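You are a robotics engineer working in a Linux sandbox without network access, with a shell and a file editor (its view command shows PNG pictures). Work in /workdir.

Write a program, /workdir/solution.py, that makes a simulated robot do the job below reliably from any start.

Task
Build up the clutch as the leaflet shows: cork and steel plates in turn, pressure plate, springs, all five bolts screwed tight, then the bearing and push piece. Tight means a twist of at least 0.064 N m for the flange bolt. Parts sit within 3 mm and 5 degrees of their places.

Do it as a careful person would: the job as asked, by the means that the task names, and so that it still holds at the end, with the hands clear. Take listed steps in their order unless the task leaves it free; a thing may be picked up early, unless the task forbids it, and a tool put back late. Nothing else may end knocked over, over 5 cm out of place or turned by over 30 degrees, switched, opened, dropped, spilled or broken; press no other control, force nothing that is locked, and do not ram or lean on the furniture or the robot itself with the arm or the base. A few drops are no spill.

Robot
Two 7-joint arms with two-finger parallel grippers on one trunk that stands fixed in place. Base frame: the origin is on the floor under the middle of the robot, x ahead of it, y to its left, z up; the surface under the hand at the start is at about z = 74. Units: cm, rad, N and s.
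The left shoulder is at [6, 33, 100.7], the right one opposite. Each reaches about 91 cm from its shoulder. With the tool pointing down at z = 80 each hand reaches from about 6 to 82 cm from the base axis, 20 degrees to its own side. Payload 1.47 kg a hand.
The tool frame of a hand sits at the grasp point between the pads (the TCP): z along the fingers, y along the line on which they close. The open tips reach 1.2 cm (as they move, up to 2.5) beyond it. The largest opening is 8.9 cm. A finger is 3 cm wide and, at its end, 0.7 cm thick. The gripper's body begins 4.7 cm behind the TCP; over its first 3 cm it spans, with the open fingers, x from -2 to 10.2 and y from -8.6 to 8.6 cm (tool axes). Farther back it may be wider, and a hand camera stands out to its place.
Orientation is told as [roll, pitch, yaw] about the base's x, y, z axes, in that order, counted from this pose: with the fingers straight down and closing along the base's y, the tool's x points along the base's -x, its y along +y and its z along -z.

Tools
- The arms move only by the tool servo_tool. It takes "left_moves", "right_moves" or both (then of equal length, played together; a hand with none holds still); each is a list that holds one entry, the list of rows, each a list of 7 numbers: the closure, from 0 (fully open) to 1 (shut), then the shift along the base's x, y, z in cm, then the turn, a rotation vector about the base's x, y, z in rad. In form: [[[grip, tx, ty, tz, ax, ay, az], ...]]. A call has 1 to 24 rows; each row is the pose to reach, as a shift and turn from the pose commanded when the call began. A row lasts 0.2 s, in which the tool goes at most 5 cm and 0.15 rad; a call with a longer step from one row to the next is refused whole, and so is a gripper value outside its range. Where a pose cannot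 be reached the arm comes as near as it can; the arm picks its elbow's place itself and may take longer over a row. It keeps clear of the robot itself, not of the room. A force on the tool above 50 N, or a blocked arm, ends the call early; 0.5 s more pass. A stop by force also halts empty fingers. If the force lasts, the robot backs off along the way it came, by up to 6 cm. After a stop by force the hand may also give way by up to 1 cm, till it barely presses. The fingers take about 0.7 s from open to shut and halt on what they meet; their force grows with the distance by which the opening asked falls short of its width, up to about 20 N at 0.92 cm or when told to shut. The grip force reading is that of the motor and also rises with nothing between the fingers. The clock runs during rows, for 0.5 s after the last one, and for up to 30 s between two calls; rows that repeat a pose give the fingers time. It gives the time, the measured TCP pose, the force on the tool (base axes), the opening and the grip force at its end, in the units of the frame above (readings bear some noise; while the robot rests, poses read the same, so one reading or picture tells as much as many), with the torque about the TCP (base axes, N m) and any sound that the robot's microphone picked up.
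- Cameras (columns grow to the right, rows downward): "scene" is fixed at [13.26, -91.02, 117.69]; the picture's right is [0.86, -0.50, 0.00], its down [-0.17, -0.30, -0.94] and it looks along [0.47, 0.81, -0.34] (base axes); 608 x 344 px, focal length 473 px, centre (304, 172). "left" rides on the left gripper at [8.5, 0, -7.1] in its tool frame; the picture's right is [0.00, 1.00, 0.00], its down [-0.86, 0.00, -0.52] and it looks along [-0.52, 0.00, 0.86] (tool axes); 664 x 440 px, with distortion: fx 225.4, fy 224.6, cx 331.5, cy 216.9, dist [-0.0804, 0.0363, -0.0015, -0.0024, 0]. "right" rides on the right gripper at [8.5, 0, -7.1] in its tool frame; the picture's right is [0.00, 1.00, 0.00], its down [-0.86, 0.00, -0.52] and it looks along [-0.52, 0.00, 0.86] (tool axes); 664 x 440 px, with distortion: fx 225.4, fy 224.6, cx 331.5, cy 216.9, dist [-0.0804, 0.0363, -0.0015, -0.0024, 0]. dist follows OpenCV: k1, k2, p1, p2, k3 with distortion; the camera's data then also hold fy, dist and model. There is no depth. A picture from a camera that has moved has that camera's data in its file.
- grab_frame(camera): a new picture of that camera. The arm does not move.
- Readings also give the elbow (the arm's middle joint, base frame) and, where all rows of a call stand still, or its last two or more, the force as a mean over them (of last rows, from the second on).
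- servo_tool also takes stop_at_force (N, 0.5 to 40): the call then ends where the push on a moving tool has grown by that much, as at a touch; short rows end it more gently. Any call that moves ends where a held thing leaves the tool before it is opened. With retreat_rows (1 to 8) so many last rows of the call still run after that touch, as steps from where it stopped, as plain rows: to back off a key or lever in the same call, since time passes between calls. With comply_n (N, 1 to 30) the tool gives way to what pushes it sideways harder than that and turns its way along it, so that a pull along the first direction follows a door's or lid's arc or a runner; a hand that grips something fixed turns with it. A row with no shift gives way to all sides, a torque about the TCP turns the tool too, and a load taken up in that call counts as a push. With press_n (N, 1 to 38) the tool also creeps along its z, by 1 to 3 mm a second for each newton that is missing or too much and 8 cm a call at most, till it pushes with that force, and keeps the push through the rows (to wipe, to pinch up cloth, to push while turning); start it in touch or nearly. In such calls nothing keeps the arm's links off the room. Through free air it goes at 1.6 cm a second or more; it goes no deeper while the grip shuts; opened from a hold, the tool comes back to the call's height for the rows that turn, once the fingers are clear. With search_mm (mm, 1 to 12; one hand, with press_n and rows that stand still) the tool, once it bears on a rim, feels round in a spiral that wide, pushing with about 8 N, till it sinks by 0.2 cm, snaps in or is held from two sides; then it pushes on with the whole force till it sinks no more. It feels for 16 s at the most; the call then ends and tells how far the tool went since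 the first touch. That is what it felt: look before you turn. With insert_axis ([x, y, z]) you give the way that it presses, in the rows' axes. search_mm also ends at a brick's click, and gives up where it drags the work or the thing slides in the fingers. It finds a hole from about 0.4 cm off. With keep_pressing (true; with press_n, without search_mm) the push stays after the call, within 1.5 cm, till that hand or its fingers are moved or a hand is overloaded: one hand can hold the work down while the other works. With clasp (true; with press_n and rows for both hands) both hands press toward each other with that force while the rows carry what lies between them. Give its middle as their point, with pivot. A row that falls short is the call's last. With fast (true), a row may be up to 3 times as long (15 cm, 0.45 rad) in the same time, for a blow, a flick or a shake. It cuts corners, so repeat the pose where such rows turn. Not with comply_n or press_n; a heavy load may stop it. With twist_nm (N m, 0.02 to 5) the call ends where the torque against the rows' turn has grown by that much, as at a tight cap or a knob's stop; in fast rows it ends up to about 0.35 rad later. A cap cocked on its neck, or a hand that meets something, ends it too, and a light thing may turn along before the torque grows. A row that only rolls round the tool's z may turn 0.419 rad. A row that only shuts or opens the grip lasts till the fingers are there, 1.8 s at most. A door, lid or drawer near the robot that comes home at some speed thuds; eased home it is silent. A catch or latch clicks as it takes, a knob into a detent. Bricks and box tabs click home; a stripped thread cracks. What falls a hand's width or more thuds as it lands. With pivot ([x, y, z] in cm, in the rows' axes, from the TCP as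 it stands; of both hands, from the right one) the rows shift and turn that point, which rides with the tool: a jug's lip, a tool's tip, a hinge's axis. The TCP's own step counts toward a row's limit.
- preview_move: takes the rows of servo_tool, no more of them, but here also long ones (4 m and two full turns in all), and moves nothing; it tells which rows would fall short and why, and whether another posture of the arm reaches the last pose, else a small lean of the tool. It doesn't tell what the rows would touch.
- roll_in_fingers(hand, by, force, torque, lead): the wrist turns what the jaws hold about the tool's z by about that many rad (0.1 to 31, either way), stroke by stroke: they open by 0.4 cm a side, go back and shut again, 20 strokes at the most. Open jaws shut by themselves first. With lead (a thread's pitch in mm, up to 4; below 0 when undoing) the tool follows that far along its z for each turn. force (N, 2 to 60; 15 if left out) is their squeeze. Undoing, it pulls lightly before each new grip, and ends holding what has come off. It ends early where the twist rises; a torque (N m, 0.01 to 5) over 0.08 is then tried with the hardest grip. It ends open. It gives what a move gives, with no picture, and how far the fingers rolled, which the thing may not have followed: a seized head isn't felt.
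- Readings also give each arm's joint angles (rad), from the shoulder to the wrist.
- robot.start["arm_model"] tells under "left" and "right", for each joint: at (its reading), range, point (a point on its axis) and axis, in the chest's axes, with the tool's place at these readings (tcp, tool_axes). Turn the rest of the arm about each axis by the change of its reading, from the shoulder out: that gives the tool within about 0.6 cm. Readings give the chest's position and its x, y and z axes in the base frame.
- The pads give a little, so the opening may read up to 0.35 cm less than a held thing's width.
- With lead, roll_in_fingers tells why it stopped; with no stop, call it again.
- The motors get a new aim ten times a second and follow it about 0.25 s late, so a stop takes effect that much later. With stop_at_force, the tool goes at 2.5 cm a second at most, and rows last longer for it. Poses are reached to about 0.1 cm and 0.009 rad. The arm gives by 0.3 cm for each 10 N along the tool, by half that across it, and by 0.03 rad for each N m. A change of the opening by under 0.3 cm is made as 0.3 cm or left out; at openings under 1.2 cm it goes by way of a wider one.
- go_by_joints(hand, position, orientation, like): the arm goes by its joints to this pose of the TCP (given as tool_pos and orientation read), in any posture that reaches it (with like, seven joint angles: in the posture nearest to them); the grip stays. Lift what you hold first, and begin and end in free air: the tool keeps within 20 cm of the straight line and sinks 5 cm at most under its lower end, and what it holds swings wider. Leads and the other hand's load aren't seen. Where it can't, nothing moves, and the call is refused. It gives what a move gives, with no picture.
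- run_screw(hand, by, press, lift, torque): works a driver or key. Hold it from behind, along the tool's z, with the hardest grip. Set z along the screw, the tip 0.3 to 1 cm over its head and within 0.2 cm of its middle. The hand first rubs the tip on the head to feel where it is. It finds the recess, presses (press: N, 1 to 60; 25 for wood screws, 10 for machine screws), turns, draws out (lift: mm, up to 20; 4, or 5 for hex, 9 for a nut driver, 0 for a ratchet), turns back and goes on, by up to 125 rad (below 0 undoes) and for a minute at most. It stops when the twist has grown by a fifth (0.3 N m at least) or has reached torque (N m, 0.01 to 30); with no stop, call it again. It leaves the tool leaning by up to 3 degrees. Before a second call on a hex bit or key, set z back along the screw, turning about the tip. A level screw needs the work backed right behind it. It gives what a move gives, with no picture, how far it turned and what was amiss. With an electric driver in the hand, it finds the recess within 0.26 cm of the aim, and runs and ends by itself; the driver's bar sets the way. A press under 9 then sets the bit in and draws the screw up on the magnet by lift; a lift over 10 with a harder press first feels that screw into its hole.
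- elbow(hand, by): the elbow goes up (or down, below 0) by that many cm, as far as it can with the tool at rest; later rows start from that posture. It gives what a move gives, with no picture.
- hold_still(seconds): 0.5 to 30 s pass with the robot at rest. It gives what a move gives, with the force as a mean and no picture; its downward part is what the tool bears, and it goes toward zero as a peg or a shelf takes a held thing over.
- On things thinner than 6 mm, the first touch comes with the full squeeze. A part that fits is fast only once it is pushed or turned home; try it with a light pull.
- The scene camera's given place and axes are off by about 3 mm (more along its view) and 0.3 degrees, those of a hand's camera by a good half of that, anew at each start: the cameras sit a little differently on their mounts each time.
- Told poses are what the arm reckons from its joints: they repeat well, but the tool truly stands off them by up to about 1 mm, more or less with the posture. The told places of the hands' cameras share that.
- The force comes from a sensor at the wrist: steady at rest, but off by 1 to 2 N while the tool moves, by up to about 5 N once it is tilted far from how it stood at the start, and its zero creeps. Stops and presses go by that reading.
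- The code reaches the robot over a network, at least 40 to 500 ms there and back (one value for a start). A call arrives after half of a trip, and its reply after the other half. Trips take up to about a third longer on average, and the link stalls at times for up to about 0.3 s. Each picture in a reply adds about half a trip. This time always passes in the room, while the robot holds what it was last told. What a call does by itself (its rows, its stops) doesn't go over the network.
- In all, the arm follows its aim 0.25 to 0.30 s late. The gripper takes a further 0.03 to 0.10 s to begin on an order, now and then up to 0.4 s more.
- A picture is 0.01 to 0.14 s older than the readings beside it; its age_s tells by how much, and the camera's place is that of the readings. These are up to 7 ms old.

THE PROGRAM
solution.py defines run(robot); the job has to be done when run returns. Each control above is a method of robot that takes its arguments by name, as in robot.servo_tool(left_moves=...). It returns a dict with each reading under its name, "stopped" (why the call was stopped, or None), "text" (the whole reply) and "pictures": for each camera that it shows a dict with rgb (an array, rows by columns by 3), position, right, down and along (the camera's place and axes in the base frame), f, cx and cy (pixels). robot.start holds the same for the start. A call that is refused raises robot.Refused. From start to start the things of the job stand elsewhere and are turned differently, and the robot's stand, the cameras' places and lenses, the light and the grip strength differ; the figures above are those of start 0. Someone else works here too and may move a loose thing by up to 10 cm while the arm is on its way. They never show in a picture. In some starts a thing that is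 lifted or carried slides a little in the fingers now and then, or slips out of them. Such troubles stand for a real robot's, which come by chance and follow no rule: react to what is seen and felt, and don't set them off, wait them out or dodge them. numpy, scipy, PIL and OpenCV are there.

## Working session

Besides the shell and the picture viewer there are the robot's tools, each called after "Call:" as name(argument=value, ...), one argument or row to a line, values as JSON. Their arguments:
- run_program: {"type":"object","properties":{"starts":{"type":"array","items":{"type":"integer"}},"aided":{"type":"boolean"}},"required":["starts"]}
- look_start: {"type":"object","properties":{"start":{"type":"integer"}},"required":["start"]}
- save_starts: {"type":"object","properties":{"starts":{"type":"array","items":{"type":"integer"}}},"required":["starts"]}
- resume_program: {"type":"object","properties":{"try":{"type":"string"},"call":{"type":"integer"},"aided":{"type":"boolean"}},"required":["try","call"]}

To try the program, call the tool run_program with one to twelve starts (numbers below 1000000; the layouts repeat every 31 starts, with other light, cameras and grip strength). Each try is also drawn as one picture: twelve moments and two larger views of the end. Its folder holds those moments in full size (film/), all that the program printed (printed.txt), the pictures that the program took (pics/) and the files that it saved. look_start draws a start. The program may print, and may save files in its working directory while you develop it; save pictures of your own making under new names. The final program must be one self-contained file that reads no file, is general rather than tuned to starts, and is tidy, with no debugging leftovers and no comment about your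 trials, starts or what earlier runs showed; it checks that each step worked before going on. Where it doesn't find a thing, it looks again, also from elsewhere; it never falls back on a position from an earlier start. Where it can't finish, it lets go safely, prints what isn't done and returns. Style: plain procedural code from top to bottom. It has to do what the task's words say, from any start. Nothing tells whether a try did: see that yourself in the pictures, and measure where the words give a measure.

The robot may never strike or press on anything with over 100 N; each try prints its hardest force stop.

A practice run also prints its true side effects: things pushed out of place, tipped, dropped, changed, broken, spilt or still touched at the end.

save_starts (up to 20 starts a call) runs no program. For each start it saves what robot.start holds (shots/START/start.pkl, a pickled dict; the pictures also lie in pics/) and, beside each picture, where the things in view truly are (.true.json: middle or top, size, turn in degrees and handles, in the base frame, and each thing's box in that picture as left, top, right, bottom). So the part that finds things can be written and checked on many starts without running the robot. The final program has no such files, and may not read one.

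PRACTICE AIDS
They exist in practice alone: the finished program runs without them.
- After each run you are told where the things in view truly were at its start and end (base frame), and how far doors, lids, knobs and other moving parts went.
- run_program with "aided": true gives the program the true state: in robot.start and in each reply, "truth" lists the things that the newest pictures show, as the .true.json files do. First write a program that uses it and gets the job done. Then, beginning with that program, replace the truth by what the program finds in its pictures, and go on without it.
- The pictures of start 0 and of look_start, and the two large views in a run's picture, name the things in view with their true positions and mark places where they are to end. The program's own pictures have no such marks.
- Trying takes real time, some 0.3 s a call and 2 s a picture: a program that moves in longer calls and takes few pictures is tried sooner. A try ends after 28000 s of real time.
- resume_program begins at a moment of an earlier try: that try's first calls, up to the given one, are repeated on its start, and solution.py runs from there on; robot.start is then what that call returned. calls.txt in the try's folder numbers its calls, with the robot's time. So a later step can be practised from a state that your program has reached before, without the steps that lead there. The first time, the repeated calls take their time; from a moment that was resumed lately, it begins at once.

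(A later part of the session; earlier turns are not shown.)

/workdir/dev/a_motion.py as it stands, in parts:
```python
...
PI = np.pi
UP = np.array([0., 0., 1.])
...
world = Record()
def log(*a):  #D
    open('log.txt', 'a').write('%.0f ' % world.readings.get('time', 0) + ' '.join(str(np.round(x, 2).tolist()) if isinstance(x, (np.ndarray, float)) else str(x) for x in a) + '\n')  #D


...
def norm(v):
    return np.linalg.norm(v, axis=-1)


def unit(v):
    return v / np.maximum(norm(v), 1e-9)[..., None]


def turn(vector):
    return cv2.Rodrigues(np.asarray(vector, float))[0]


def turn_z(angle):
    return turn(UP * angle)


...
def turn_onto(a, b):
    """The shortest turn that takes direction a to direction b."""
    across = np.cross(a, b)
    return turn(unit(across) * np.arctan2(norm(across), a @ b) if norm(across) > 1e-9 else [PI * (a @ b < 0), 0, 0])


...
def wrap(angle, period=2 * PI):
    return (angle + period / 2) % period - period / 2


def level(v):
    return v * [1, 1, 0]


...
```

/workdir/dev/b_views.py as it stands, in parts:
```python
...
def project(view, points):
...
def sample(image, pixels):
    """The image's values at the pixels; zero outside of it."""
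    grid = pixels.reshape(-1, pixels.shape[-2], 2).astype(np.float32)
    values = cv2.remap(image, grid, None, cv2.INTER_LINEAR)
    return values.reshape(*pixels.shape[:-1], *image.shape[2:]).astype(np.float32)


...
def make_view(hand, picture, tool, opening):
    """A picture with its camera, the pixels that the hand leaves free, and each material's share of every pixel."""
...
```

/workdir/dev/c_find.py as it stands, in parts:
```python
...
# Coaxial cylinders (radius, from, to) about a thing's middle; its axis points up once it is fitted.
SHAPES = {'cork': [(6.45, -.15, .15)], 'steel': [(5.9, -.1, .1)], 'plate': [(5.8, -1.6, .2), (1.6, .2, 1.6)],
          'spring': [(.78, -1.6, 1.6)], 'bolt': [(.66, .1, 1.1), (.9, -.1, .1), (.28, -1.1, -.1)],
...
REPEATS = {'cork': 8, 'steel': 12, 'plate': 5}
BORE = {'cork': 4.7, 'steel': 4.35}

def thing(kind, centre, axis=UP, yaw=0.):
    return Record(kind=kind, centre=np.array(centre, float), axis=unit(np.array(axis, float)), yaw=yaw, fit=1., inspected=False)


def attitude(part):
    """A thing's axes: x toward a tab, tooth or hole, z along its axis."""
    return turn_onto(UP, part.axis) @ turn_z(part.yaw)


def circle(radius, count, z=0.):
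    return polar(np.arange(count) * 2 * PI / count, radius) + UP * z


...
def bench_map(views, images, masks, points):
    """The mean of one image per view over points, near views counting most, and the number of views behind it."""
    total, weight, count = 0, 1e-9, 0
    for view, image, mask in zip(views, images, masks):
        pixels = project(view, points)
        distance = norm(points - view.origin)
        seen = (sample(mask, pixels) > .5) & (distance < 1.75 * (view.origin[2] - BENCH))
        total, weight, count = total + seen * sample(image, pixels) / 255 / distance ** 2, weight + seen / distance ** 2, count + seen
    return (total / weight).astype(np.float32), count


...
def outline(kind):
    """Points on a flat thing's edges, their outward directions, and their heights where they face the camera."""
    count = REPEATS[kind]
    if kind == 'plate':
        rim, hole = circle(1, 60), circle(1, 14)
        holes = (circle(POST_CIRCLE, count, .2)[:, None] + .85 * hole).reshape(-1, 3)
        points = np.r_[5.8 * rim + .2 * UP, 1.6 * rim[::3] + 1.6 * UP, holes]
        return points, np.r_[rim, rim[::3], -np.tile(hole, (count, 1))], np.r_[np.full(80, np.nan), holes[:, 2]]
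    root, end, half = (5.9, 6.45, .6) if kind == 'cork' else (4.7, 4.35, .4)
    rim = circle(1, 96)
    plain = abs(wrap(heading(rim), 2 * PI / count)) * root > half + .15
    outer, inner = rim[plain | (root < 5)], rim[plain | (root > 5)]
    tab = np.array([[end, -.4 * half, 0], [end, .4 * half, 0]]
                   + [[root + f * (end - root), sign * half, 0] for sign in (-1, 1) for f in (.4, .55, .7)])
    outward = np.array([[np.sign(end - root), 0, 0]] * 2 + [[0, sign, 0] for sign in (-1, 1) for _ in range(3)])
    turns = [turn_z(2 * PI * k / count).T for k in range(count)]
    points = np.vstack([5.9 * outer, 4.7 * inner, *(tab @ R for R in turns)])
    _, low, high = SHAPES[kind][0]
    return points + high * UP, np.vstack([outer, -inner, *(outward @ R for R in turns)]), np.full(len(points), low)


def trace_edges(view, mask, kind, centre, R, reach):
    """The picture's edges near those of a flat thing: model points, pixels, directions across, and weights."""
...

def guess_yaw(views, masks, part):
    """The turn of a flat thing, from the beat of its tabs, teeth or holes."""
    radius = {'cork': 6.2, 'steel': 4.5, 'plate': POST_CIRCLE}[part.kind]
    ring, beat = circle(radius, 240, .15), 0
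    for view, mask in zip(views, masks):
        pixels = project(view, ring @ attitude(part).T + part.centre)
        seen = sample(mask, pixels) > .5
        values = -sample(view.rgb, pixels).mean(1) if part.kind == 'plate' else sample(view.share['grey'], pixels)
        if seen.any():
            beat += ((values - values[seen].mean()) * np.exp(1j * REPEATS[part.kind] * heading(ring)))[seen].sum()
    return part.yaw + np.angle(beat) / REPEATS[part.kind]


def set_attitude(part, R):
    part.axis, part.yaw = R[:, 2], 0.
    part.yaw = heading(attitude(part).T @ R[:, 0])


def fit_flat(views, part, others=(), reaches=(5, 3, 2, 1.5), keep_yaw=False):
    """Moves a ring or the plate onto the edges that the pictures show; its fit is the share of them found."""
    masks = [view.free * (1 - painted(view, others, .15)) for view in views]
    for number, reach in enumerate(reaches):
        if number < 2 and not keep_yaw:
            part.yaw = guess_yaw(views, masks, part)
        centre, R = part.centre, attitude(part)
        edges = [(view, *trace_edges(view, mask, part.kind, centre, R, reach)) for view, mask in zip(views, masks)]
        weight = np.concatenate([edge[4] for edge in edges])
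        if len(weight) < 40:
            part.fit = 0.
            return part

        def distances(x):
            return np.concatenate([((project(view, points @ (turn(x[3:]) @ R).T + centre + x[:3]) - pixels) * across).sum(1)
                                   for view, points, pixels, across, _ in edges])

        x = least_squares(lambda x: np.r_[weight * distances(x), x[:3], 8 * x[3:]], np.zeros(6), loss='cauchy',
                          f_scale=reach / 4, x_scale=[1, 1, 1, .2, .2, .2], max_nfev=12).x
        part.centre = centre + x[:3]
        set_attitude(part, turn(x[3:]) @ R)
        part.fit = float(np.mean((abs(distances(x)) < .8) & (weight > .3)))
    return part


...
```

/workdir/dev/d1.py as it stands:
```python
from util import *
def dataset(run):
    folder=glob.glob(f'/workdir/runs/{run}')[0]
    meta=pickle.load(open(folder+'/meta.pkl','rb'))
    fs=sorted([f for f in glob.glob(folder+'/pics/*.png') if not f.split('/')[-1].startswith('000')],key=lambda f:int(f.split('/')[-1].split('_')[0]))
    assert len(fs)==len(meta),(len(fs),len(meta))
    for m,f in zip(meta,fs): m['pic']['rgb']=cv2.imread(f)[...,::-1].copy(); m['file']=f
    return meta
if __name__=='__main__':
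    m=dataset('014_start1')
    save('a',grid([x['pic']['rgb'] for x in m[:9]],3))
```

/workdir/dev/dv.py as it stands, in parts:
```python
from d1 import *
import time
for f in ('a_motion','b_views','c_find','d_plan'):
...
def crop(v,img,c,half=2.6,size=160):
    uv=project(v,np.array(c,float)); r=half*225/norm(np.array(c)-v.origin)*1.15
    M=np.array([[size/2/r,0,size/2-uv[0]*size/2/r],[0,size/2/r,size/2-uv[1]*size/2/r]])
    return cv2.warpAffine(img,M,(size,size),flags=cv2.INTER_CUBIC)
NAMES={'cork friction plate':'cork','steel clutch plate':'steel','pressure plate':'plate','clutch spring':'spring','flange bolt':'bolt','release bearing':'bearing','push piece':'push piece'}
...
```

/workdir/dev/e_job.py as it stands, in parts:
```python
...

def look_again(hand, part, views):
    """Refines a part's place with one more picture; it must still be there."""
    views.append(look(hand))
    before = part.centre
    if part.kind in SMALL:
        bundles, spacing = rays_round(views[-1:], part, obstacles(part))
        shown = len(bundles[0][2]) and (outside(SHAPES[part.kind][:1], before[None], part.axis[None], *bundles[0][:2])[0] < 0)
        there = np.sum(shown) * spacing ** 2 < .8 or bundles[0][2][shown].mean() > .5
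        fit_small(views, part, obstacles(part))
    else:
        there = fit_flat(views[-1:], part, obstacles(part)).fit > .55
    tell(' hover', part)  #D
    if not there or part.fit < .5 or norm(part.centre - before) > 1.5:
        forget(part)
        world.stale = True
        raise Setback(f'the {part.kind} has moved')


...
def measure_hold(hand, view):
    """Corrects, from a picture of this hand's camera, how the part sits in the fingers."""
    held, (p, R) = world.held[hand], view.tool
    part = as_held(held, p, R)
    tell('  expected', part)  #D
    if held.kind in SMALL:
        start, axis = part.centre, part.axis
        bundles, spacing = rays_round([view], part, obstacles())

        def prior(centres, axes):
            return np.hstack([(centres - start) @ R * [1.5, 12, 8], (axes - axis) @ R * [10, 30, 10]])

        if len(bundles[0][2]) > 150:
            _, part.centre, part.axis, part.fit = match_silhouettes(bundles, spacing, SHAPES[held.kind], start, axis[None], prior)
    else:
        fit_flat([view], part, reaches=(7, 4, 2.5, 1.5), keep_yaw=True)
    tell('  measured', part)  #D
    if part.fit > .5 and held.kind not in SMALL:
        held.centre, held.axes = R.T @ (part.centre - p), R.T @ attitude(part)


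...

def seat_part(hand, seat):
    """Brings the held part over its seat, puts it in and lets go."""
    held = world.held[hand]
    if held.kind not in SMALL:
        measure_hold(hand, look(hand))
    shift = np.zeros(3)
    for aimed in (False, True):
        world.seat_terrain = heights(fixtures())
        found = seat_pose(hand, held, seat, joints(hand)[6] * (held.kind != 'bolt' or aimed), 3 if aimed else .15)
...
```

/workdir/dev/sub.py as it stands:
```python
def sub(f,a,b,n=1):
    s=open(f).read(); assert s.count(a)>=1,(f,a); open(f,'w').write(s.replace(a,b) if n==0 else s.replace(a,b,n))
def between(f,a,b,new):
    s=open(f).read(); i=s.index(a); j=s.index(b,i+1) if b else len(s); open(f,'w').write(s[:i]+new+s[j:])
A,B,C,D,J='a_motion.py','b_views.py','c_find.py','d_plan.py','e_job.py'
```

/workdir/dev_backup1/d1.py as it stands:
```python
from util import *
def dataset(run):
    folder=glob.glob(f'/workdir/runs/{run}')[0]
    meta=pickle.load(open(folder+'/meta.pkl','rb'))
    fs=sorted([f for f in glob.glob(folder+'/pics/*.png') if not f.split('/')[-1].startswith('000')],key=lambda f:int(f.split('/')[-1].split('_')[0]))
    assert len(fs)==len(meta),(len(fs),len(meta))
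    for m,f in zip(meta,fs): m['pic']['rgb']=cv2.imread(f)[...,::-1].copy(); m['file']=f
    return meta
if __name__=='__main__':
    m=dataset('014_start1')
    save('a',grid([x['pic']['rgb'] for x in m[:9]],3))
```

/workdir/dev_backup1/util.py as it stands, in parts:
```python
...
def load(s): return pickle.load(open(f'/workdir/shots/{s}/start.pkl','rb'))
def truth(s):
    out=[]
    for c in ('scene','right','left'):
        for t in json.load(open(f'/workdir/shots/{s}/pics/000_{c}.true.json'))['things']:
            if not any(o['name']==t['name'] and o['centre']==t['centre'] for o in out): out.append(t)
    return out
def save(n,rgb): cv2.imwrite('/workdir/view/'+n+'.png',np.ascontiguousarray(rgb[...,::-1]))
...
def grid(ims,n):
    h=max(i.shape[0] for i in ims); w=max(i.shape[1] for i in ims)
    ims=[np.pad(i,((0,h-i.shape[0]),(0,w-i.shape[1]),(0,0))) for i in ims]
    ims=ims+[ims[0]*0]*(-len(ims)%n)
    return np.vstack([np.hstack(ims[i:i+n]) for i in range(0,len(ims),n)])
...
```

```bash
cd /workdir; for s in 0 2 3 4 6 7 8 9 10; do echo $s $(stat -c %y runs/018_start$s/log.txt runs/018_start$s/state_0.pkl runs/018_start$s/state_8.pkl runs/018_start$s/state_13.pkl runs/018_start$s/state_18.pkl 2>/dev/null| cut -c12-19) $(grep -E "STEP (0|8|13|18) " runs/018_start$s/log.txt | cut -d' ' -f1); done; grep -h -A14 CRASH runs/018_*/log.txt | grep -vE "^[0-9]" | tail -32 | cut -c1-150
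cd dev; cat >> dv.py <<'E'
import zlib
def replay(run,step=0):
    """World state of a run at a step, and a function giving the view of picture n."""
    folder=glob.glob(f'/workdir/runs/{run}')[0]
    vars(world).update(pickle.loads(zlib.decompress(open(f'{folder}/state_{step}.pkl','rb').read())))
    meta=pickle.load(open(folder+'/meta.pkl','rb')); world.metas=meta
    fs=sorted([f for f in glob.glob(folder+'/pics/*.png') if not f.split('/')[-1].startswith('000')],key=lambda f:int(f.split('/')[-1].split('_')[0]))[-len(meta):]
    def view(n):
        m=meta[n-1]; pic=dict(m['pic'],rgb=cv2.imread(fs[n-1])[...,::-1].copy())
        v=make_view(m['hand'],pic,m['pose'],m['gap']); v.meta=m; v.n=n
        v.truth=[dict(t,kind=NAMES.get(t['name'])) for t in m['truth'] or []]
        return v
    return view
E
cat > t19.py <<'E'
from dv import *
ims=[]
for run,ns in (('018_start0',(15,16,23,24,34)),('018_start3',(15,23,31))):
    view=replay(run)
    for n in ns:
        v=view(n); t=min((t for t in v.truth if t['kind']=='steel'),key=lambda t:norm(np.array(t['centre'])-v.tool[0]))
        im=crop(v,v.rgb,t['centre'],8,400)
        p=thing('steel',t['centre'],yaw=np.radians(t['yaw'])); uv=project(v,outline('steel')[0]@attitude(p).T+p.centre); c=project(v,p.centre); r=8*225/norm(p.centre-v.origin)*1.15
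        for u in (uv-c)*200/r+200: cv2.circle(im,tuple(np.round(u).astype(int)),1,(255,0,0),-1)
        ims.append(im)
save('a',grid(ims,4))
E
python t19.py
```

```text
0 21:43:29 20:21:22 20:31:08 51 409
2 21:04:47 20:20:49 20:29:54 20:40:54 21:02:17 60 406 877 2223
3 22:38:30 20:21:12 20:27:04 21:01:20 49 263 1746
4 21:51:06 20:21:52 20:31:43 20:51:12 45 413 1331
6 21:00:53 20:21:50 20:31:23 20:38:01 45 405 668
7 21:01:18 20:20:35 20:26:37 20:38:28 46 263 703
8 21:02:56 20:21:22 20:30:09 20:41:39 20:59:11 51 392 917 2035
9 21:08:37 20:20:46 20:30:08 20:43:21 21:07:11 47 384 924 2255
10 20:37:33 20:21:42 20:29:39 42 333
    part = fit_flat(views_of(views, centre, 3), thing(kind, centre), fixtures())
  File "solution.py", line 534, in fit_flat
--
  File "solution.py", line 1514, in fit
    if attempt(kind, seat):
       ~~~~~~~^^^^^^^^^^^^
  File "solution.py", line 1474, in attempt
    survey()
    ~~~~~~^^
  File "solution.py", line 1143, in survey
    map_bench(views)
    ~~~~~~~~~^^^^^^^
  File "solution.py", line 1134, in map_bench
    racks = [find_rack(views_of(views, level(place.centre) + WOOD_TOP * UP, 3), place, flat) for place in places]
             ~~~~~~~~~^^^^^^^^^^^^^^^^^^^^^^^^^^^^^^^^^^^^^^^^^^^^^^^^^^^^^^^^^^^^^^^^^^^^^^
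  File "solution.py", line 583, in find_rack
    wood, count = bench_map(views, [v.share['wood'] for v in views], masks, level(ring.centre) + UP * (WOOD_TOP - .3) + offsets)
--
  File "solution.py", line 1514, in fit
    if attempt(kind, seat):
       ~~~~~~~^^^^^^^^^^^^
  File "solution.py", line 1474, in attempt
    survey()
    ~~~~~~^^
  File "solution.py", line 1143, in survey
    map_bench(views)
    ~~~~~~~~~^^^^^^^
  File "solution.py", line 1131, in map_bench
    flat = find_flat(views)
  File "solution.py", line 571, in find_flat
    part = fit_flat(views_of(views, centre, 3), thing(kind, centre), fixtures())
  File "solution.py", line 534, in fit_flat
```

View /workdir/view/a.png

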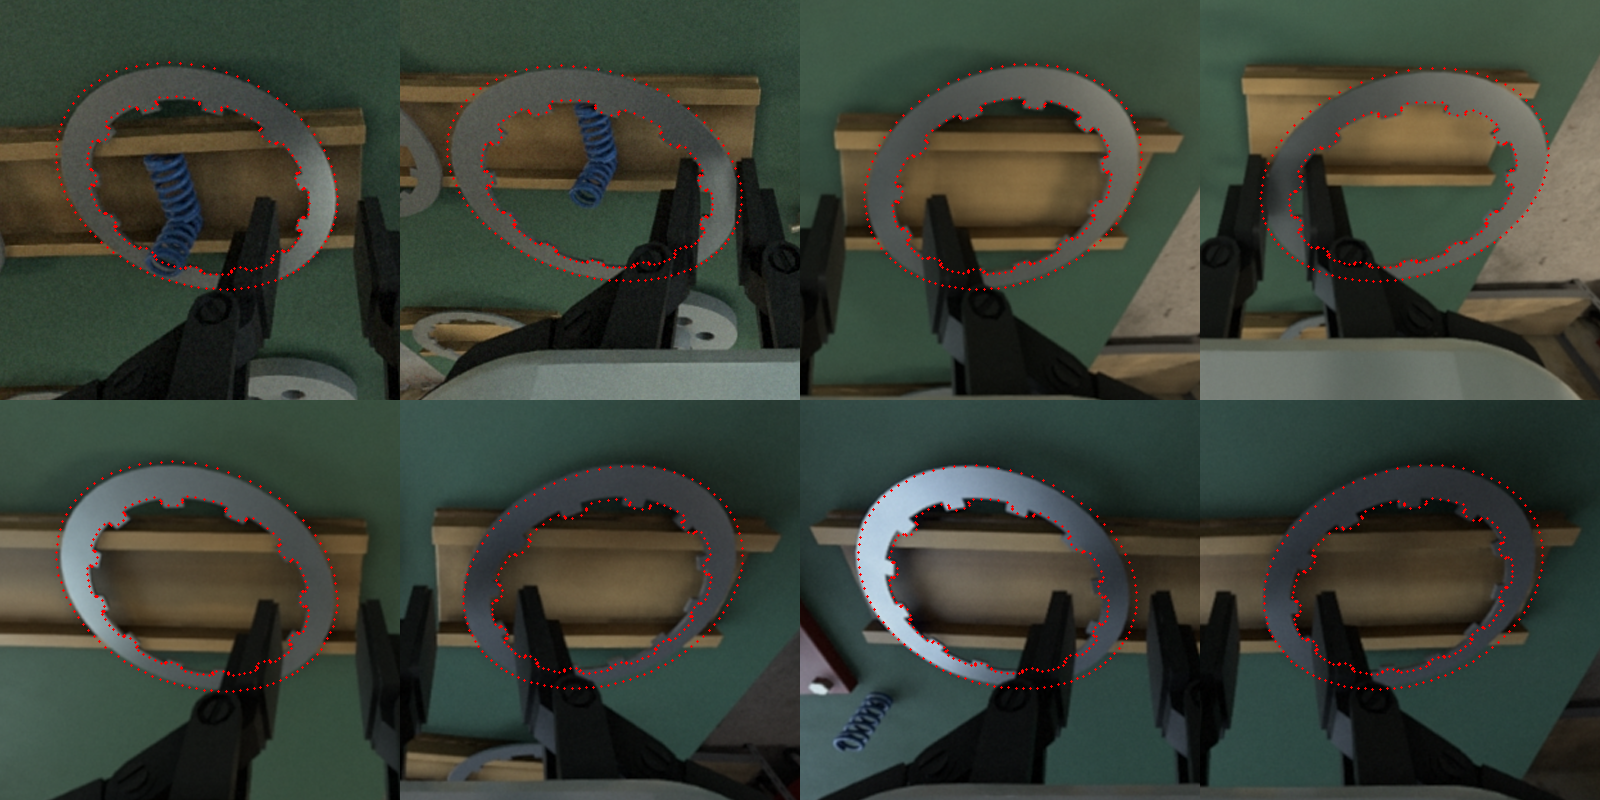

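```bash
cd /workdir/dev; cat > t20.py <<'E'
from dv import *
import collections
res=collections.defaultdict(list)
for s in (0,2,3,4,6,7,8,9,10):
    view=replay(f'018_start{s}')
    for n,m in enumerate(world.metas[:70],1):
        if m['name']!='look_again': continue
        v=view(n); ts=[t for t in v.truth if t['kind'] in REPEATS and norm(level(np.array(t['centre'])-v.tool[0]))<6.5 and t['tilt']<2 and t['centre'][2]<76]
        if not ts or v.tool[0][2]>84: continue
        t=ts[0]; k=t['kind']; c=np.array(t['centre']); R=turn_z(np.radians(t['yaw']+18*(k=='plate')))
        x=np.zeros(12)
        for reach in (5,3,2):
            P0,O,FH=outline(k); r0=norm(P0[:,:2]); rad=(O*unit(level(P0))).sum(1)
            if k=='plate': cls=np.r_[np.zeros(60),np.ones(20),np.full(70,2)].astype(int)
            else: cls=np.where(abs(rad)<.5,3,np.where(abs(r0-5.9)<.01,0,np.where(abs(r0-4.7)<.01,1,2)))
            _o=outline; P1=P0+O*x[6:10][cls][:,None]
            outline=lambda kind:(P1.copy(),O,FH)
            pts,pix,acr,w=trace_edges(v,v.free,k,c+x[:3],turn(x[3:6])@R,reach); outline=_o
            idx=np.array([norm(P1[:,:2]-p[:2]).argmin() for p in pts]); base=pts-O[idx]*x[6:10][cls[idx]][:,None]
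            f=lambda y:np.r_[w*((project(v,(base+O[idx]*y[6:10][cls[idx]][:,None])@(turn(y[3:6])@R).T+c+y[:3])-pix)*acr).sum(1),y[:2]*2,y[2]*40,y[3:5]*300,y[5]*20,y[6:]*.5]
            x=least_squares(f,x,loss='soft_l1',f_scale=.5).x
        res[k].append(np.r_[x[:3],np.degrees(x[5]),x[6:10],np.median(abs(f(x)))])
for k,r in res.items(): print(k,len(r),'\n med',np.median(r,0),'\n sd ',np.std(r,0))
E
python t20.py
```

```text
cork 60 
 med [-0.07  0.02 -0.    0.17 -0.04 -0.09 -0.1  -0.14  0.31] 
 sd  [0.07 0.06 0.   0.26 0.06 0.05 0.07 0.04 0.04]
steel 34 
 med [ 0.01  0.01 -0.    0.06 -0.3   0.06  0.08 -0.16  0.28] 
 sd  [0.08 0.08 0.   0.27 0.04 0.07 0.08 0.03 0.07]
plate 9 
 med [-0.02  0.03 -0.01  0.04  0.    0.04  0.09  0.    0.22] 
 sd  [0.06 0.07 0.06 0.16 0.07 0.07 0.02 0.   0.04]
```

```bash
cd /workdir/dev; python - <<'E'
from sub import *
sub(C,"""    root, end, half = (5.9, 6.45, .6) if kind == 'cork' else (4.7, 4.35, .4)
    rim = circle(1, 96)""","""    bore, outside_radius = WALL[kind]
    root, end, half = (outside_radius, 6.35, .46) if kind == 'cork' else (bore, 4.28, .25)
    rim = circle(1, 96)""")
sub(C,"np.vstack([5.9 * outer, 4.7 * inner,","np.vstack([outside_radius * outer, bore * inner,")
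sub(C,"BORE = {'cork': 4.7, 'steel': 4.35}","BORE = {'cork': 4.75, 'steel': 4.28}\nWALL = {'cork': (4.79, 5.86), 'steel': (4.64, 5.6)}")
sub(C,"'cork': [(6.45, -.15, .15)], 'steel': [(5.9, -.1, .1)]","'cork': [(6.38, -.15, .15)], 'steel': [(5.62, -.1, .1)]")
sub(C,"+ .85 * hole)","+ .77 * hole)")
sub(C,"""        weight = np.concatenate([edge[4] for edge in edges])
        if len(weight) < 40:
            part.fit = 0.
            return part
""","""        if sum(len(edge[4]) for edge in edges) < 40:
            part.fit = 0.
            return part
        weight = np.concatenate([edge[4] for edge in edges])
""")
sub(C,"total, weight, count = 0, 1e-9, 0","total, weight, count = np.zeros(points.shape[:2]), 1e-9, np.zeros(points.shape[:2])")
sub(C,"{'cork': 6.2, 'steel': 4.5,","{'cork': 6.12, 'steel': 4.45,")
E
grep -o '"name": "[a-z ]*plate"[^}]*' ../shots/0/pics/000_scene.true.json | head -3; python -c "
from util import *
print({t['name']:t.get('size') for t in truth(0)})"; python t19.py; grep -h -E "shut" ../runs/018_*/log.txt | grep -E "of 1\.[68]" | awk '{print $6,$8}' | sort | uniq -c | sort -k3,3 -k2n | awk '{printf "%s x%s/%s  ",$2,$1,$3}'
```

```text
"name": "cork friction plate", "centre": [50.9, 22.6, 75.5], "size": [12.9, 12.9, 0.3], "yaw": -91.0, "tilt": 0, "foot_top_z": [75.4, 75.7], "box": [186, 160, 234, 177]
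"name": "steel clutch plate", "centre": [50.8, -20.7, 75.5], "size": [11.8, 11.8, 0.2], "yaw": -78.0, "tilt": 0, "foot_top_z": [75.4, 75.6], "box": [258, 221, 320, 251]
"name": "cork friction plate", "centre": [51.1, 38.6, 75.5], "size": [12.9, 12.9, 0.3], "yaw": -65.0, "tilt": 0, "foot_top_z": [75.4, 75.7], "box": [170, 145, 215, 159]
{'cork friction plate': [12.9, 12.9, 0.3], 'steel clutch plate': [11.8, 11.8, 0.2], 'pressure plate': [11.6, 11.6, 3.2], 'clutch spring': [1.6, 1.6, 3.2], 'release bearing': [2.6, 2.6, 1.0], 'push piece': [1.6, 1.6, 2.4], 'flange bolt': [1.8, 1.8, 2.2]}
1.44 x1/1.6  1.45 x3/1.6  1.55 x1/1.6  1.56 x5/1.6  1.57 x2/1.6  1.58 x2/1.6  1.59 x7/1.6  1.6 x6/1.6  1.61 x8/1.6  1.19 x1/1.8  1.43 x2/1.8  1.44 x2/1.8  1.45 x3/1.8  1.72 x1/1.8  1.73 x1/1.8  1.76 x1/1.8  1.81 x1/1.8  1.84 x1/1.8  1.92 x1/1.8  1.93 x1/1.8  1.95 x2/1.8  1.96 x3/1.8  1.98 x2/1.8  2.0 x10/1.8  2.01 x1/1.8  2.02 x3/1.8  2.03 x1/1.8  2.04 x1/1.8  2.05 x4/1.8  3.12 x7/1.8  3.17 x9/1.8  
```

View /workdir/view/a.png

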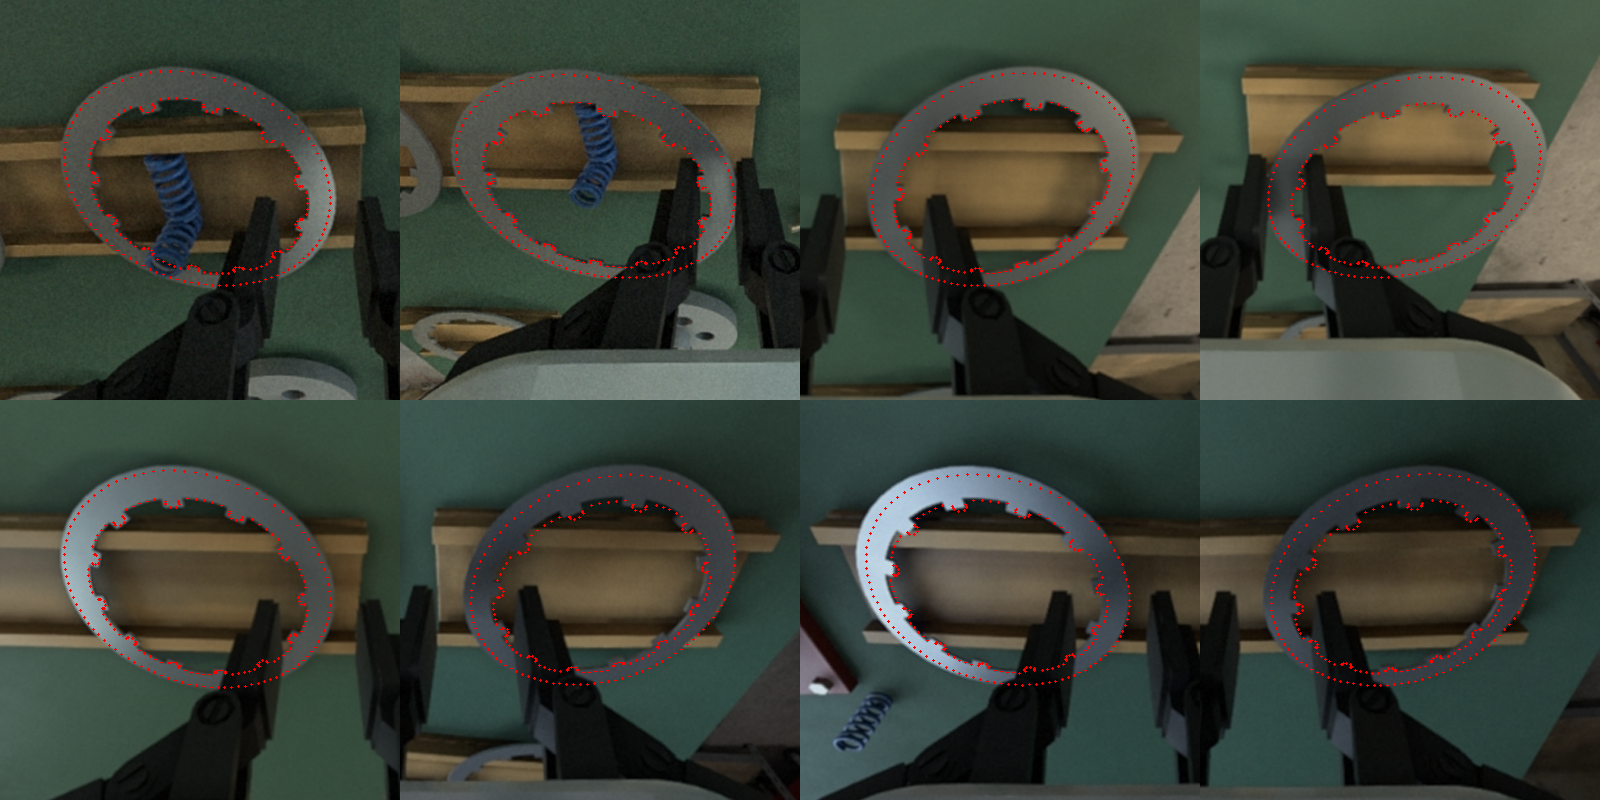

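```bash
cd /workdir/dev; python - <<'E'
from sub import *
sub(C,"(outside_radius, 6.35, .46) if kind == 'cork' else (bore, 4.28, .25)","(outside_radius, 6.42, .55) if kind == 'cork' else (bore, 4.32, .35)")
sub(C,"BORE = {'cork': 4.75, 'steel': 4.28}\nWALL = {'cork': (4.79, 5.86), 'steel': (4.64, 5.6)}","BORE = {'cork': 4.7, 'steel': 4.35}\nWALL = {'cork': (4.73, 5.89), 'steel': (4.68, 5.8)}")
sub(C,"'cork': [(6.38, -.15, .15)], 'steel': [(5.62, -.1, .1)]","'cork': [(6.45, -.15, .15)], 'steel': [(5.85, -.1, .1)]")
sub(C,"+ .77 * hole)","+ .82 * hole)")
between(C,"def guess_yaw(","def set_attitude(",'''def guess_yaw(views, masks, part):
    """The turn of a flat thing at which its tabs, teeth or holes fall on the strongest edges."""
    points, outward, _ = outline(part.kind)
    yaws = part.yaw + np.linspace(-1, 1, 31)[:-1] * PI / REPEATS[part.kind]
    turns = np.array([(turn_onto(UP, part.axis) @ turn_z(yaw)).T for yaw in yaws])
    total, count = 0, 1
    for view, mask in zip(views, masks):
        inner, outer = (project(view, (points + side * outward) @ turns + part.centre) for side in (-.16, .16))
        seen = sample(mask, inner) * sample(mask, outer)
        total = total + (seen * np.sqrt(norm(sample(view.rgb, inner) - sample(view.rgb, outer)))).sum(1)
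        count = count + seen.sum(1)
    return yaws[np.argmax(total / count)]


''')
sub(C,"reaches=(5, 3, 2, 1.5), keep_yaw=False","reaches=(6, 4, 3, 2, 1.5)")
sub(C,"if number < 2 and not keep_yaw:","if number < 3:")
sub(J,"fit_flat([view], part, reaches=(7, 4, 2.5, 1.5), keep_yaw=True)","fit_flat([view], part)")
E
cat > t21.py <<'E'
from dv import *
import collections,sys
rng=np.random.default_rng(0); res=collections.defaultdict(list); cases=[]
if os.path.exists('flatcases.pkl'): cases=pickle.load(open('flatcases.pkl','rb'))
else:
  for s in (0,2,3,4,6,7,8,9,10):
    view=replay(f'018_start{s}'); last=None
    for n,m in enumerate(world.metas[:70],1):
        if m['name'] not in('look_again','seat_part'): continue
        v=view(n); held=m['held']
        if m['name']=='seat_part' and not(held and held['kind'] in REPEATS): continue
        ts=[t for t in v.truth if t['kind'] in REPEATS and norm(level(np.array(t['centre'])-v.tool[0]))<6.5 and t['tilt']<2 and (t['centre'][2]<76 if not held else t['centre'][2]>v.tool[0][2]-4.5 and t['kind']==held['kind'])]
        if not ts or (not held and v.tool[0][2]>84): continue
        cases.append((s,n,'hover' if not held else 'held' if v.tool[0][2]<85 and norm(level(v.tool[0]-world.basket.centre))>7 else 'over',ts[0],Record(rgb=v.rgb,free=v.free,told=v.told,origin=v.origin,axes=v.axes),world.basket.centre-np.round(world.basket.centre*2)/2))
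  pickle.dump(cases,open('flatcases.pkl','wb'))
for s,n,what,t,v,off in cases:
    k=t['kind']; c=np.array(t['centre'])+off; yaw=np.radians(t['yaw']+18*(k=='plate'))
    p=thing(k,c+rng.normal(size=3)*[.22,.22,.12],UP+rng.normal(size=3)*.015,rng.uniform(0,6))
    fit_flat([v],p); e=np.r_[p.centre-c,np.degrees(wrap(p.yaw-yaw,2*PI/REPEATS[k])),np.degrees(np.arccos(p.axis[2])),p.fit]
    res[k,what].append(e)
    if norm(e[:2])>.25 or abs(e[3])>1.5: print(s,n,k,what,e)
for k,r in sorted(res.items()): print(k,len(r),'med',np.median(r,0),'sd',np.std(r,0),'minfit %.2f'%min(x[5] for x in r))
E
sed -i 's/^import time/import time,os/' dv.py; time python t21.py
```

```text
0 13 cork over [-0.1  -0.2   0.04  2.03  1.73  0.68]
0 21 cork over [ 0.19  0.19 -0.28  2.52  2.05  0.53]
0 31 cork held [0.15 0.03 0.01 2.05 1.77 0.7 ]
0 53 cork over [  0.16   0.03   0.08 -13.44   1.83   0.56]
2 17 steel over [-0.26  0.05  0.01  4.47  2.61  0.47]
2 23 steel hover [-0.01  0.22  0.23  2.87  2.95  0.46]
2 24 steel held [-0.26  0.2   0.18  5.05  3.28  0.52]
2 25 steel over [-0.68 -0.27  0.3   9.25  1.32  0.36]
2 29 cork over [  0.52  -0.12  -0.2  -11.24   3.31   0.38]
2 32 steel held [-0.35 -0.17 -0.12 -8.6   3.75  0.43]
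2 39 cork hover [ 0.01  0.1  -0.68 -3.43  4.85  0.47]
2 41 cork over [  0.04  -0.04  -0.12 -11.14   0.24   0.72]
3 12 cork held [-0.44  0.22 -0.11 15.52  2.92  0.52]
3 17 steel over [ 0.03  0.22  0.02 -3.01  2.01  0.55]
3 24 steel held [-0.19 -0.65  0.43 -8.82  4.93  0.36]
3 25 steel over [0.04 0.27 0.19 3.09 2.01 0.44]
3 32 steel held [-0.05 -0.29 -0.03  7.51  2.52  0.45]
3 33 steel over [-0.07  0.43  0.42  4.36  3.41  0.47]
4 13 cork over [-0.08 -0.06 -0.01 12.21  1.29  0.64]
4 15 steel hover [-0.24  0.07 -0.29  4.35  5.56  0.45]
4 16 steel held [-0.1   0.3   0.17 -4.57  2.7   0.38]
4 17 steel over [-0.25 -0.08  0.13  7.72  2.02  0.38]
4 21 cork over [ -0.13   0.02   0.02 -11.     1.93   0.67]
4 24 steel held [-0.1   0.07 -0.16  4.79  2.76  0.53]
4 33 steel hover [-0.01  0.32  0.22 -4.83  6.19  0.44]
4 58 cork held [-0.34  0.07  0.5   2.78  4.06  0.51]
4 59 cork over [ 0.08 -0.19  0.   -8.4   1.93  0.55]
6 11 cork hover [-0.4  -0.09 -0.09 14.82  2.71  0.61]
6 13 cork over [-0.33  0.24  0.12 -6.82  1.69  0.54]
6 15 steel hover [-0.09  0.14  0.1  -3.09  3.89  0.52]
6 16 steel held [0.39 0.14 0.19 4.88 1.12 0.42]
6 20 cork held [-0.07  0.1   0.07 -2.04  1.58  0.66]
6 21 cork over [-0.08  0.24  0.13  3.44  3.15  0.61]
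6 40 steel over [ 0.42 -0.24 -0.12 -5.86  2.23  0.32]
7 12 cork held [ 0.24  0.55  0.24 -0.67  5.64  0.42]
7 25 steel over [ 0.38  0.2   0.22 -4.69  3.2   0.44]
7 31 steel hover [ -0.05  -0.18   0.35 -10.81   5.89   0.36]
7 33 steel over [ 0.27  0.23  0.06 -3.84  1.59  0.41]
8 12 cork held [  0.03  -0.04   0.28 -10.44   1.76   0.6 ]
8 15 steel hover [-0.42 -0.01 -0.21  3.37  2.98  0.52]
8 21 cork over [0.24 0.07 0.3  6.31 2.95 0.53]
8 24 steel held [ 0.12  0.21 -0.3   3.83  3.14  0.67]
8 32 cork over [ -0.21   0.04   0.33 -14.07   0.6    0.51]
8 40 cork hover [ 0.13 -0.39  0.37 -2.19  4.51  0.64]
8 42 cork held [ 0.05 -0.12  0.37 -2.16  3.05  0.63]
8 46 plate held [-0.08  0.26  0.05 -2.95  1.7   0.64]
9 12 cork hover [ 0.28 -0.08 -0.02  1.08  3.69  0.48]
9 21 cork hover [  0.17  -0.    -0.21 -10.25   4.93   0.45]
9 22 cork held [-0.09  0.01  0.33 14.88  1.06  0.5 ]
9 27 steel over [-0.54  0.29 -0.05 -8.08  0.88  0.32]
9 34 steel hover [ 0.2   0.15 -0.01 -2.77  2.88  0.5 ]
9 36 steel over [0.26 0.02 0.02 7.45 2.24 0.47]
9 40 cork over [  0.45  -0.07   0.09 -15.53   3.63   0.45]
9 52 cork hover [-0.58  0.13 -0.19 -4.62  4.8   0.55]
10 13 cork over [ -0.27  -0.41   0.05 -14.58   2.73   0.53]
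10 16 steel held [ 0.09 -0.33 -0.43 -3.85  3.46  0.52]
10 35 steel held [  0.04  -0.05   0.34 -11.97   2.77   0.34]
10 45 plate hover [ -0.23  -0.56  -0.08 -12.24   5.02   0.5 ]
('cork', 'held') 37 med [-0.04 -0.01 -0.05  0.15  0.48  0.79] sd [0.11 0.12 0.15 3.99 1.23 0.12] minfit 0.42
('cork', 'hover') 60 med [-0.01 -0.02  0.    0.2   0.5   0.84] sd [0.11 0.08 0.12 2.49 1.21 0.12] minfit 0.45
('cork', 'over') 34 med [-0.03 -0.   -0.01  0.02  1.15  0.7 ] sd [0.17 0.12 0.12 6.32 1.05 0.14] minfit 0.38
('plate', 'held') 9 med [0.04 0.02 0.02 0.01 0.65 0.85] sd [0.05 0.09 0.05 0.98 0.35 0.07] minfit 0.64
('plate', 'hover') 9 med [ 0.02  0.01 -0.02  0.05  0.59  0.92] sd [0.08 0.18 0.08 3.87 1.4  0.13] minfit 0.50
('plate', 'over') 9 med [0.02 0.02 0.01 0.16 0.32 0.85] sd [0.04 0.03 0.03 0.31 0.13 0.03] minfit 0.81
('steel', 'held') 26 med [-0.02 -0.04 -0.01  0.18  0.84  0.73] sd [0.14 0.18 0.18 4.27 1.43 0.2 ] minfit 0.34
('steel', 'hover') 34 med [ 0.01 -0.01 -0.02  0.27  0.4   0.84] sd [0.11 0.1  0.12 2.42 1.73 0.17] minfit 0.36
('steel', 'over') 23 med [ 0.01  0.02 -0.02  0.19  1.32  0.58] sd [0.24 0.17 0.13 4.12 0.98 0.23] minfit 0.32
real	0m19.757s
user	0m18.911s
sys	0m0.663s
```

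```bash
cd /workdir/dev; python - <<'E'
from sub import *
between(C,"def guess_yaw(","def set_attitude(",'''def strongest(views, masks, kind, centres, turns):
    """Of many poses of a flat thing, the number of the one whose outline falls on the strongest edges."""
    points, outward, _ = outline(kind)
    total, count = 0, 10
    for view, mask in zip(views, masks):
        inner, outer = (project(view, (points + side * outward) @ np.swapaxes(turns, -1, -2) + centres[..., None, :]) for side in (-.14, .14))
        seen = sample(mask, inner) * sample(mask, outer)
        total = total + (seen * np.minimum(norm(sample(view.rgb, inner) - sample(view.rgb, outer)), 40) ** .5).sum(1)
        count = count + seen.sum(1)
    return np.argmax(total / count)


def search_flat(views, masks, part, reach):
    """Shifts and turns a flat thing to where it roughly fits."""
    centres = part.centre + np.dstack([*np.mgrid[-1:1:15j, -1:1:15j], np.zeros((15, 15))]).reshape(-1, 3) * reach
    part.centre = centres[strongest(views, masks, part.kind, centres, attitude(part))]
    yaws = part.yaw + np.arange(-15, 15) / 15 * PI / REPEATS[part.kind]
    part.yaw = yaws[strongest(views, masks, part.kind, part.centre, turn_onto(UP, part.axis) @ [turn_z(yaw) for yaw in yaws])]


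''')
sub(C,"others=(), reaches=(6, 4, 3, 2, 1.5))","others=())")
sub(C,"""    for number, reach in enumerate(reaches):
        if number < 3:
            part.yaw = guess_yaw(views, masks, part)
""","""    search_flat(views, masks, part, .8)
    for reach in (4, 3, 2, 1.5):
        if reach > 2:
            search_flat(views, masks, part, .2)
""")
E
time python t21.py
```

```text
2 21 cork over [ 0.41 -1.07  0.41  5.78  2.77  0.42]
7 28 cork held [ 0.08 -0.24  0.2   0.15  1.75  0.66]
7 33 steel over [0.1  0.49 0.1  4.9  2.9  0.43]
10 25 steel over [0.1  0.38 0.17 2.8  1.29 0.4 ]
('cork', 'held') 37 med [-0.03 -0.02 -0.06 -0.03  0.37  0.81] sd [0.07 0.07 0.06 0.39 0.43 0.05] minfit 0.66
('cork', 'hover') 60 med [-0.02 -0.03  0.01  0.2   0.5   0.85] sd [0.05 0.04 0.04 0.31 0.27 0.05] minfit 0.64
('cork', 'over') 34 med [-0.03 -0.01 -0.05 -0.02  0.59  0.84] sd [0.09 0.19 0.1  1.04 0.52 0.09] minfit 0.42
('plate', 'held') 9 med [0.04 0.02 0.   0.01 0.64 0.86] sd [0.04 0.05 0.05 0.21 0.08 0.03] minfit 0.83
('plate', 'hover') 9 med [ 0.02  0.01 -0.    0.05  0.59  0.92] sd [0.03 0.02 0.08 0.14 0.08 0.04] minfit 0.85
('plate', 'over') 9 med [0.02 0.02 0.02 0.15 0.32 0.85] sd [0.04 0.03 0.03 0.31 0.14 0.03] minfit 0.82
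('steel', 'held') 26 med [-0.   -0.04 -0.01  0.26  0.26  0.87] sd [0.05 0.03 0.04 0.34 0.22 0.05] minfit 0.79
('steel', 'hover') 34 med [ 0.02 -0.03 -0.03  0.2   0.36  0.86] sd [0.05 0.05 0.04 0.28 0.18 0.03] minfit 0.78
('steel', 'over') 23 med [ 0.01  0.   -0.02  0.2   0.45  0.86] sd [0.06 0.14 0.05 1.14 0.62 0.13] minfit 0.40
real	0m15.285s
user	0m14.016s
sys	0m1.459s
```

```bash
cd /workdir; cat > dev/lg.sh <<'E'
#!/bin/sh
# lg.sh RUN FROM TO
awk -v a=$2 -v b=$3 '$1>=a && $1<=b' /workdir/runs/$1/log.txt | grep -vE "stopped: stopped in row [0-9]+ \((left|right) hand\): the force on the tool changed|measured (spring|bolt|push)|contorted" | sed -E 's/ fit 1.00//; s/, / /g' | cut -c1-${4:-150}
E
chmod +x dev/lg.sh; dev/lg.sh 018_start4 182 312; echo; dev/lg.sh 018_start10 440 530 200
```

```text
193  seen spring [50.93 -36.77 76.89] tilt 0 yaw 0 fit 0.87 pic 32 TRUTH [-0.03 -0.03 0.31] yaw 116 tilt 0
196  hover spring [50.92 -36.76 76.89] tilt 0 yaw 0 fit 0.89 pic 33 TRUTH [-0.02 -0.04 0.31] yaw 116 tilt 0
196  grip right fit rest lean 0.00 cost 0.0 open 2.8 [50.92 -36.76 80.12]
201  shut short 0.0 gap 1.56 of 1.5 [0.02 0.06 0.02] [0.2 -0.2 0.4]
214  set down spring [40.81 -2.53 75.6] [0.0 0.0 1.0]
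214 TRY steel [45.68 -35.29 75.18] 0
217  hover steel [45.69 -35.27 75.34] tilt 2 yaw 14 fit 0.37 pic 34 TRUTH [-0.19 0.47 0.16] yaw -77 tilt 0
217 SETBACK the steel has moved
233 SURVEY pla[68 -20] ste[46 -35] pla[61 71] spr[59 -8] spr[66 -4] spr[80 28] spr[78 -8] spr[41 -3] bol[62 -10] bol[69 4] pus[77 -4] bol[69 0] bol[48
233 TRY steel [45.65 -34.89 75.65] 1
243  hover steel [45.69 -35.0 75.29] tilt 0 yaw 13 fit 0.77 pic 40 TRUTH [-0.19 0.2 0.21] yaw -77 tilt 0
243  grip right fit seat lean 0.00 cost 0.0 open 2.9 [47.6 -30.27 77.38]
247  shut short 0.0 gap 1.61 of 1.6 [0.05 0.01 0.03] [-0.1 -0.1 0.5]
249   expected steel [45.67 -35.09 78.82] tilt 0 yaw 13 pic 41 TRUTH [0.63 -0.21 0.18] yaw -69 tilt 1
249   measured steel [45.73 -35.03 79.0] tilt 4 yaw 14 fit 0.35 pic 41 TRUTH [0.57 -0.27 0.0] yaw -69 tilt 1
255   expected steel [56.54 -0.03 84.07] tilt 0 yaw -89 pic 42 TRUTH [-0.24 -0.67 0.13] yaw -172 tilt 0
255   measured steel [56.57 -0.1 84.33] tilt 4 yaw -87 fit 0.37 pic 42 TRUTH [-0.27 -0.6 -0.13] yaw -172 tilt 0
255   posts [0 1 2 3] [-0.02 0.01 0.0]
255  seat right [60.55 -2.98 83.23] entry 82.91 lean 0.00 q7 -0.5
260   lowered 0.24 [0.05 -0.01 0.08]
262  done steel [56.49 -0.02 79.0] tilt 0 yaw 0 pic 43 TRUTH [0.01 0.02 -0.2] yaw -60 tilt 0
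262 == STEP 6 cork
284 SURVEY pla[68 -20] cor[47 37] spr[41 -3] spr[80 28] spr[66 -4] spr[78 -8] spr[59 -8] bol[47 -5] bol[62 -10] pus[77 -4] bol[69 0] bol[69 4] bol[43 
284 TRY cork [46.55 37.21 75.32] 0
292  hover cork [46.54 36.95 75.46] tilt 1 yaw -14 fit 0.60 pic 50 TRUTH [-0.04 0.05 0.04] yaw -60 tilt 0
292  grip left fit seat lean 0.00 cost 0.0 open 3.1 [41.56 39.17 77.52]
295  shut short 0.32 gap 3.12 of 1.8 [0.04 0.01 0.32] [-0.1 0.3 0.0]
297 SETBACK the grip on the cork failed
297 TRY cork [46.54 36.95 75.46] 1
300  hover cork [46.52 36.94 75.48] tilt 0 yaw -14 fit 0.87 pic 51 TRUTH [-0.02 0.06 0.02] yaw -60 tilt 0
300  grip left fit seat lean 0.00 cost 0.0 open 3.1 [41.12 37.69 77.53]
303  shut short 0.32 gap 3.17 of 1.8 [-0.02 -0.05 0.32] [-0.1 -0.4 0.8]
305 SETBACK the grip on the cork failed
305 TRY cork [46.52 36.94 75.48] 2
306  hover cork [46.51 36.93 75.47] tilt 0 yaw -14 fit 0.87 pic 52 TRUTH [-0.01 0.07 0.03] yaw -60 tilt 0
306  grip left fit seat lean 0.00 cost 0.0 open 3.1 [41.11 36.17 77.52]
310  shut short 0.33 gap 3.12 of 1.8 [0.05 -0.01 0.32] [-0.6 0.0 0.7]
312 SETBACK the grip on the cork failed
312 TRY cork [46.51 36.93 75.47] 3

442  shut short 0.0 gap 1.53 of 1.5 [-0.04 0.02 -0.04] [0.4 0.0 0.1]
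448   expected spring [54.15 1.65 85.62] tilt 0 yaw -19 pic 67 TRUTH [0.05 -0.05 -0.02] yaw -53 tilt 1
448   posts [0 1 3 4] [0.02 0.01 0.0]
448  seat left [54.31 1.52 85.06] entry 87.41 lean 0.10 q7 -0.4
451   feel [-0.04 -0.0] depth 0.15 [0.3 0.1 0.5]
456   feel [0.15 -0.03] depth 0.04 [0.5 0.1 0.3]
462   feel [-0.05 0.07] depth 0.18 [0.0 -0.2 0.0]
469   feel [0.01 -0.12] depth 0.07 [0.2 -0.2 0.2]
476   feel [0.06 0.03] depth 0.11 [0.1 -0.1 0.1]
481   feel [-0.07 0.17] depth 0.11 [0.5 -1.1 0.8]
487   feel [0.12 -0.22] depth 0.05 [0.7 0.1 0.9]
491   feel [-0.09 -0.06] depth 0.22 [0.4 0.2 0.3]
498   feel [-0.17 0.1] depth 2.33 [1.1 -0.2 0.1]
501  done spring [54.2 1.7 80.9] tilt 0 yaw 0 pic 68 TRUTH [0.0 0.0 0.0] yaw -42 tilt 0
501 == STEP 11 spring
501 TRY spring [77.39 24.6 75.6] 0
506    fell short left [76.77 23.77 88.47] [77.25 25.52 86.87] [0.05 1.26 0.32 0.35 -0.3 1.54 -1.5]
508    REFUSED go_by_joints left [76.77 23.77 92.47]
508 SETBACK the arm found no way
508 TRY spring [41.78 -0.28 76.77] 0
527  seen spring [41.86 0.12 75.6] tilt 0 yaw 0 fit 0.89 pic 71 TRUTH [-0.06 -0.02 0.0] yaw -111 tilt 0
529  hover spring [41.86 0.13 75.6] tilt 0 yaw 0 fit 0.90 pic 72 TRUTH [-0.06 -0.03 0.0] yaw -111 tilt 0
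529  grip right fit seat lean 0.00 cost 0.0 open 2.8 [41.86 0.13 78.83]
```

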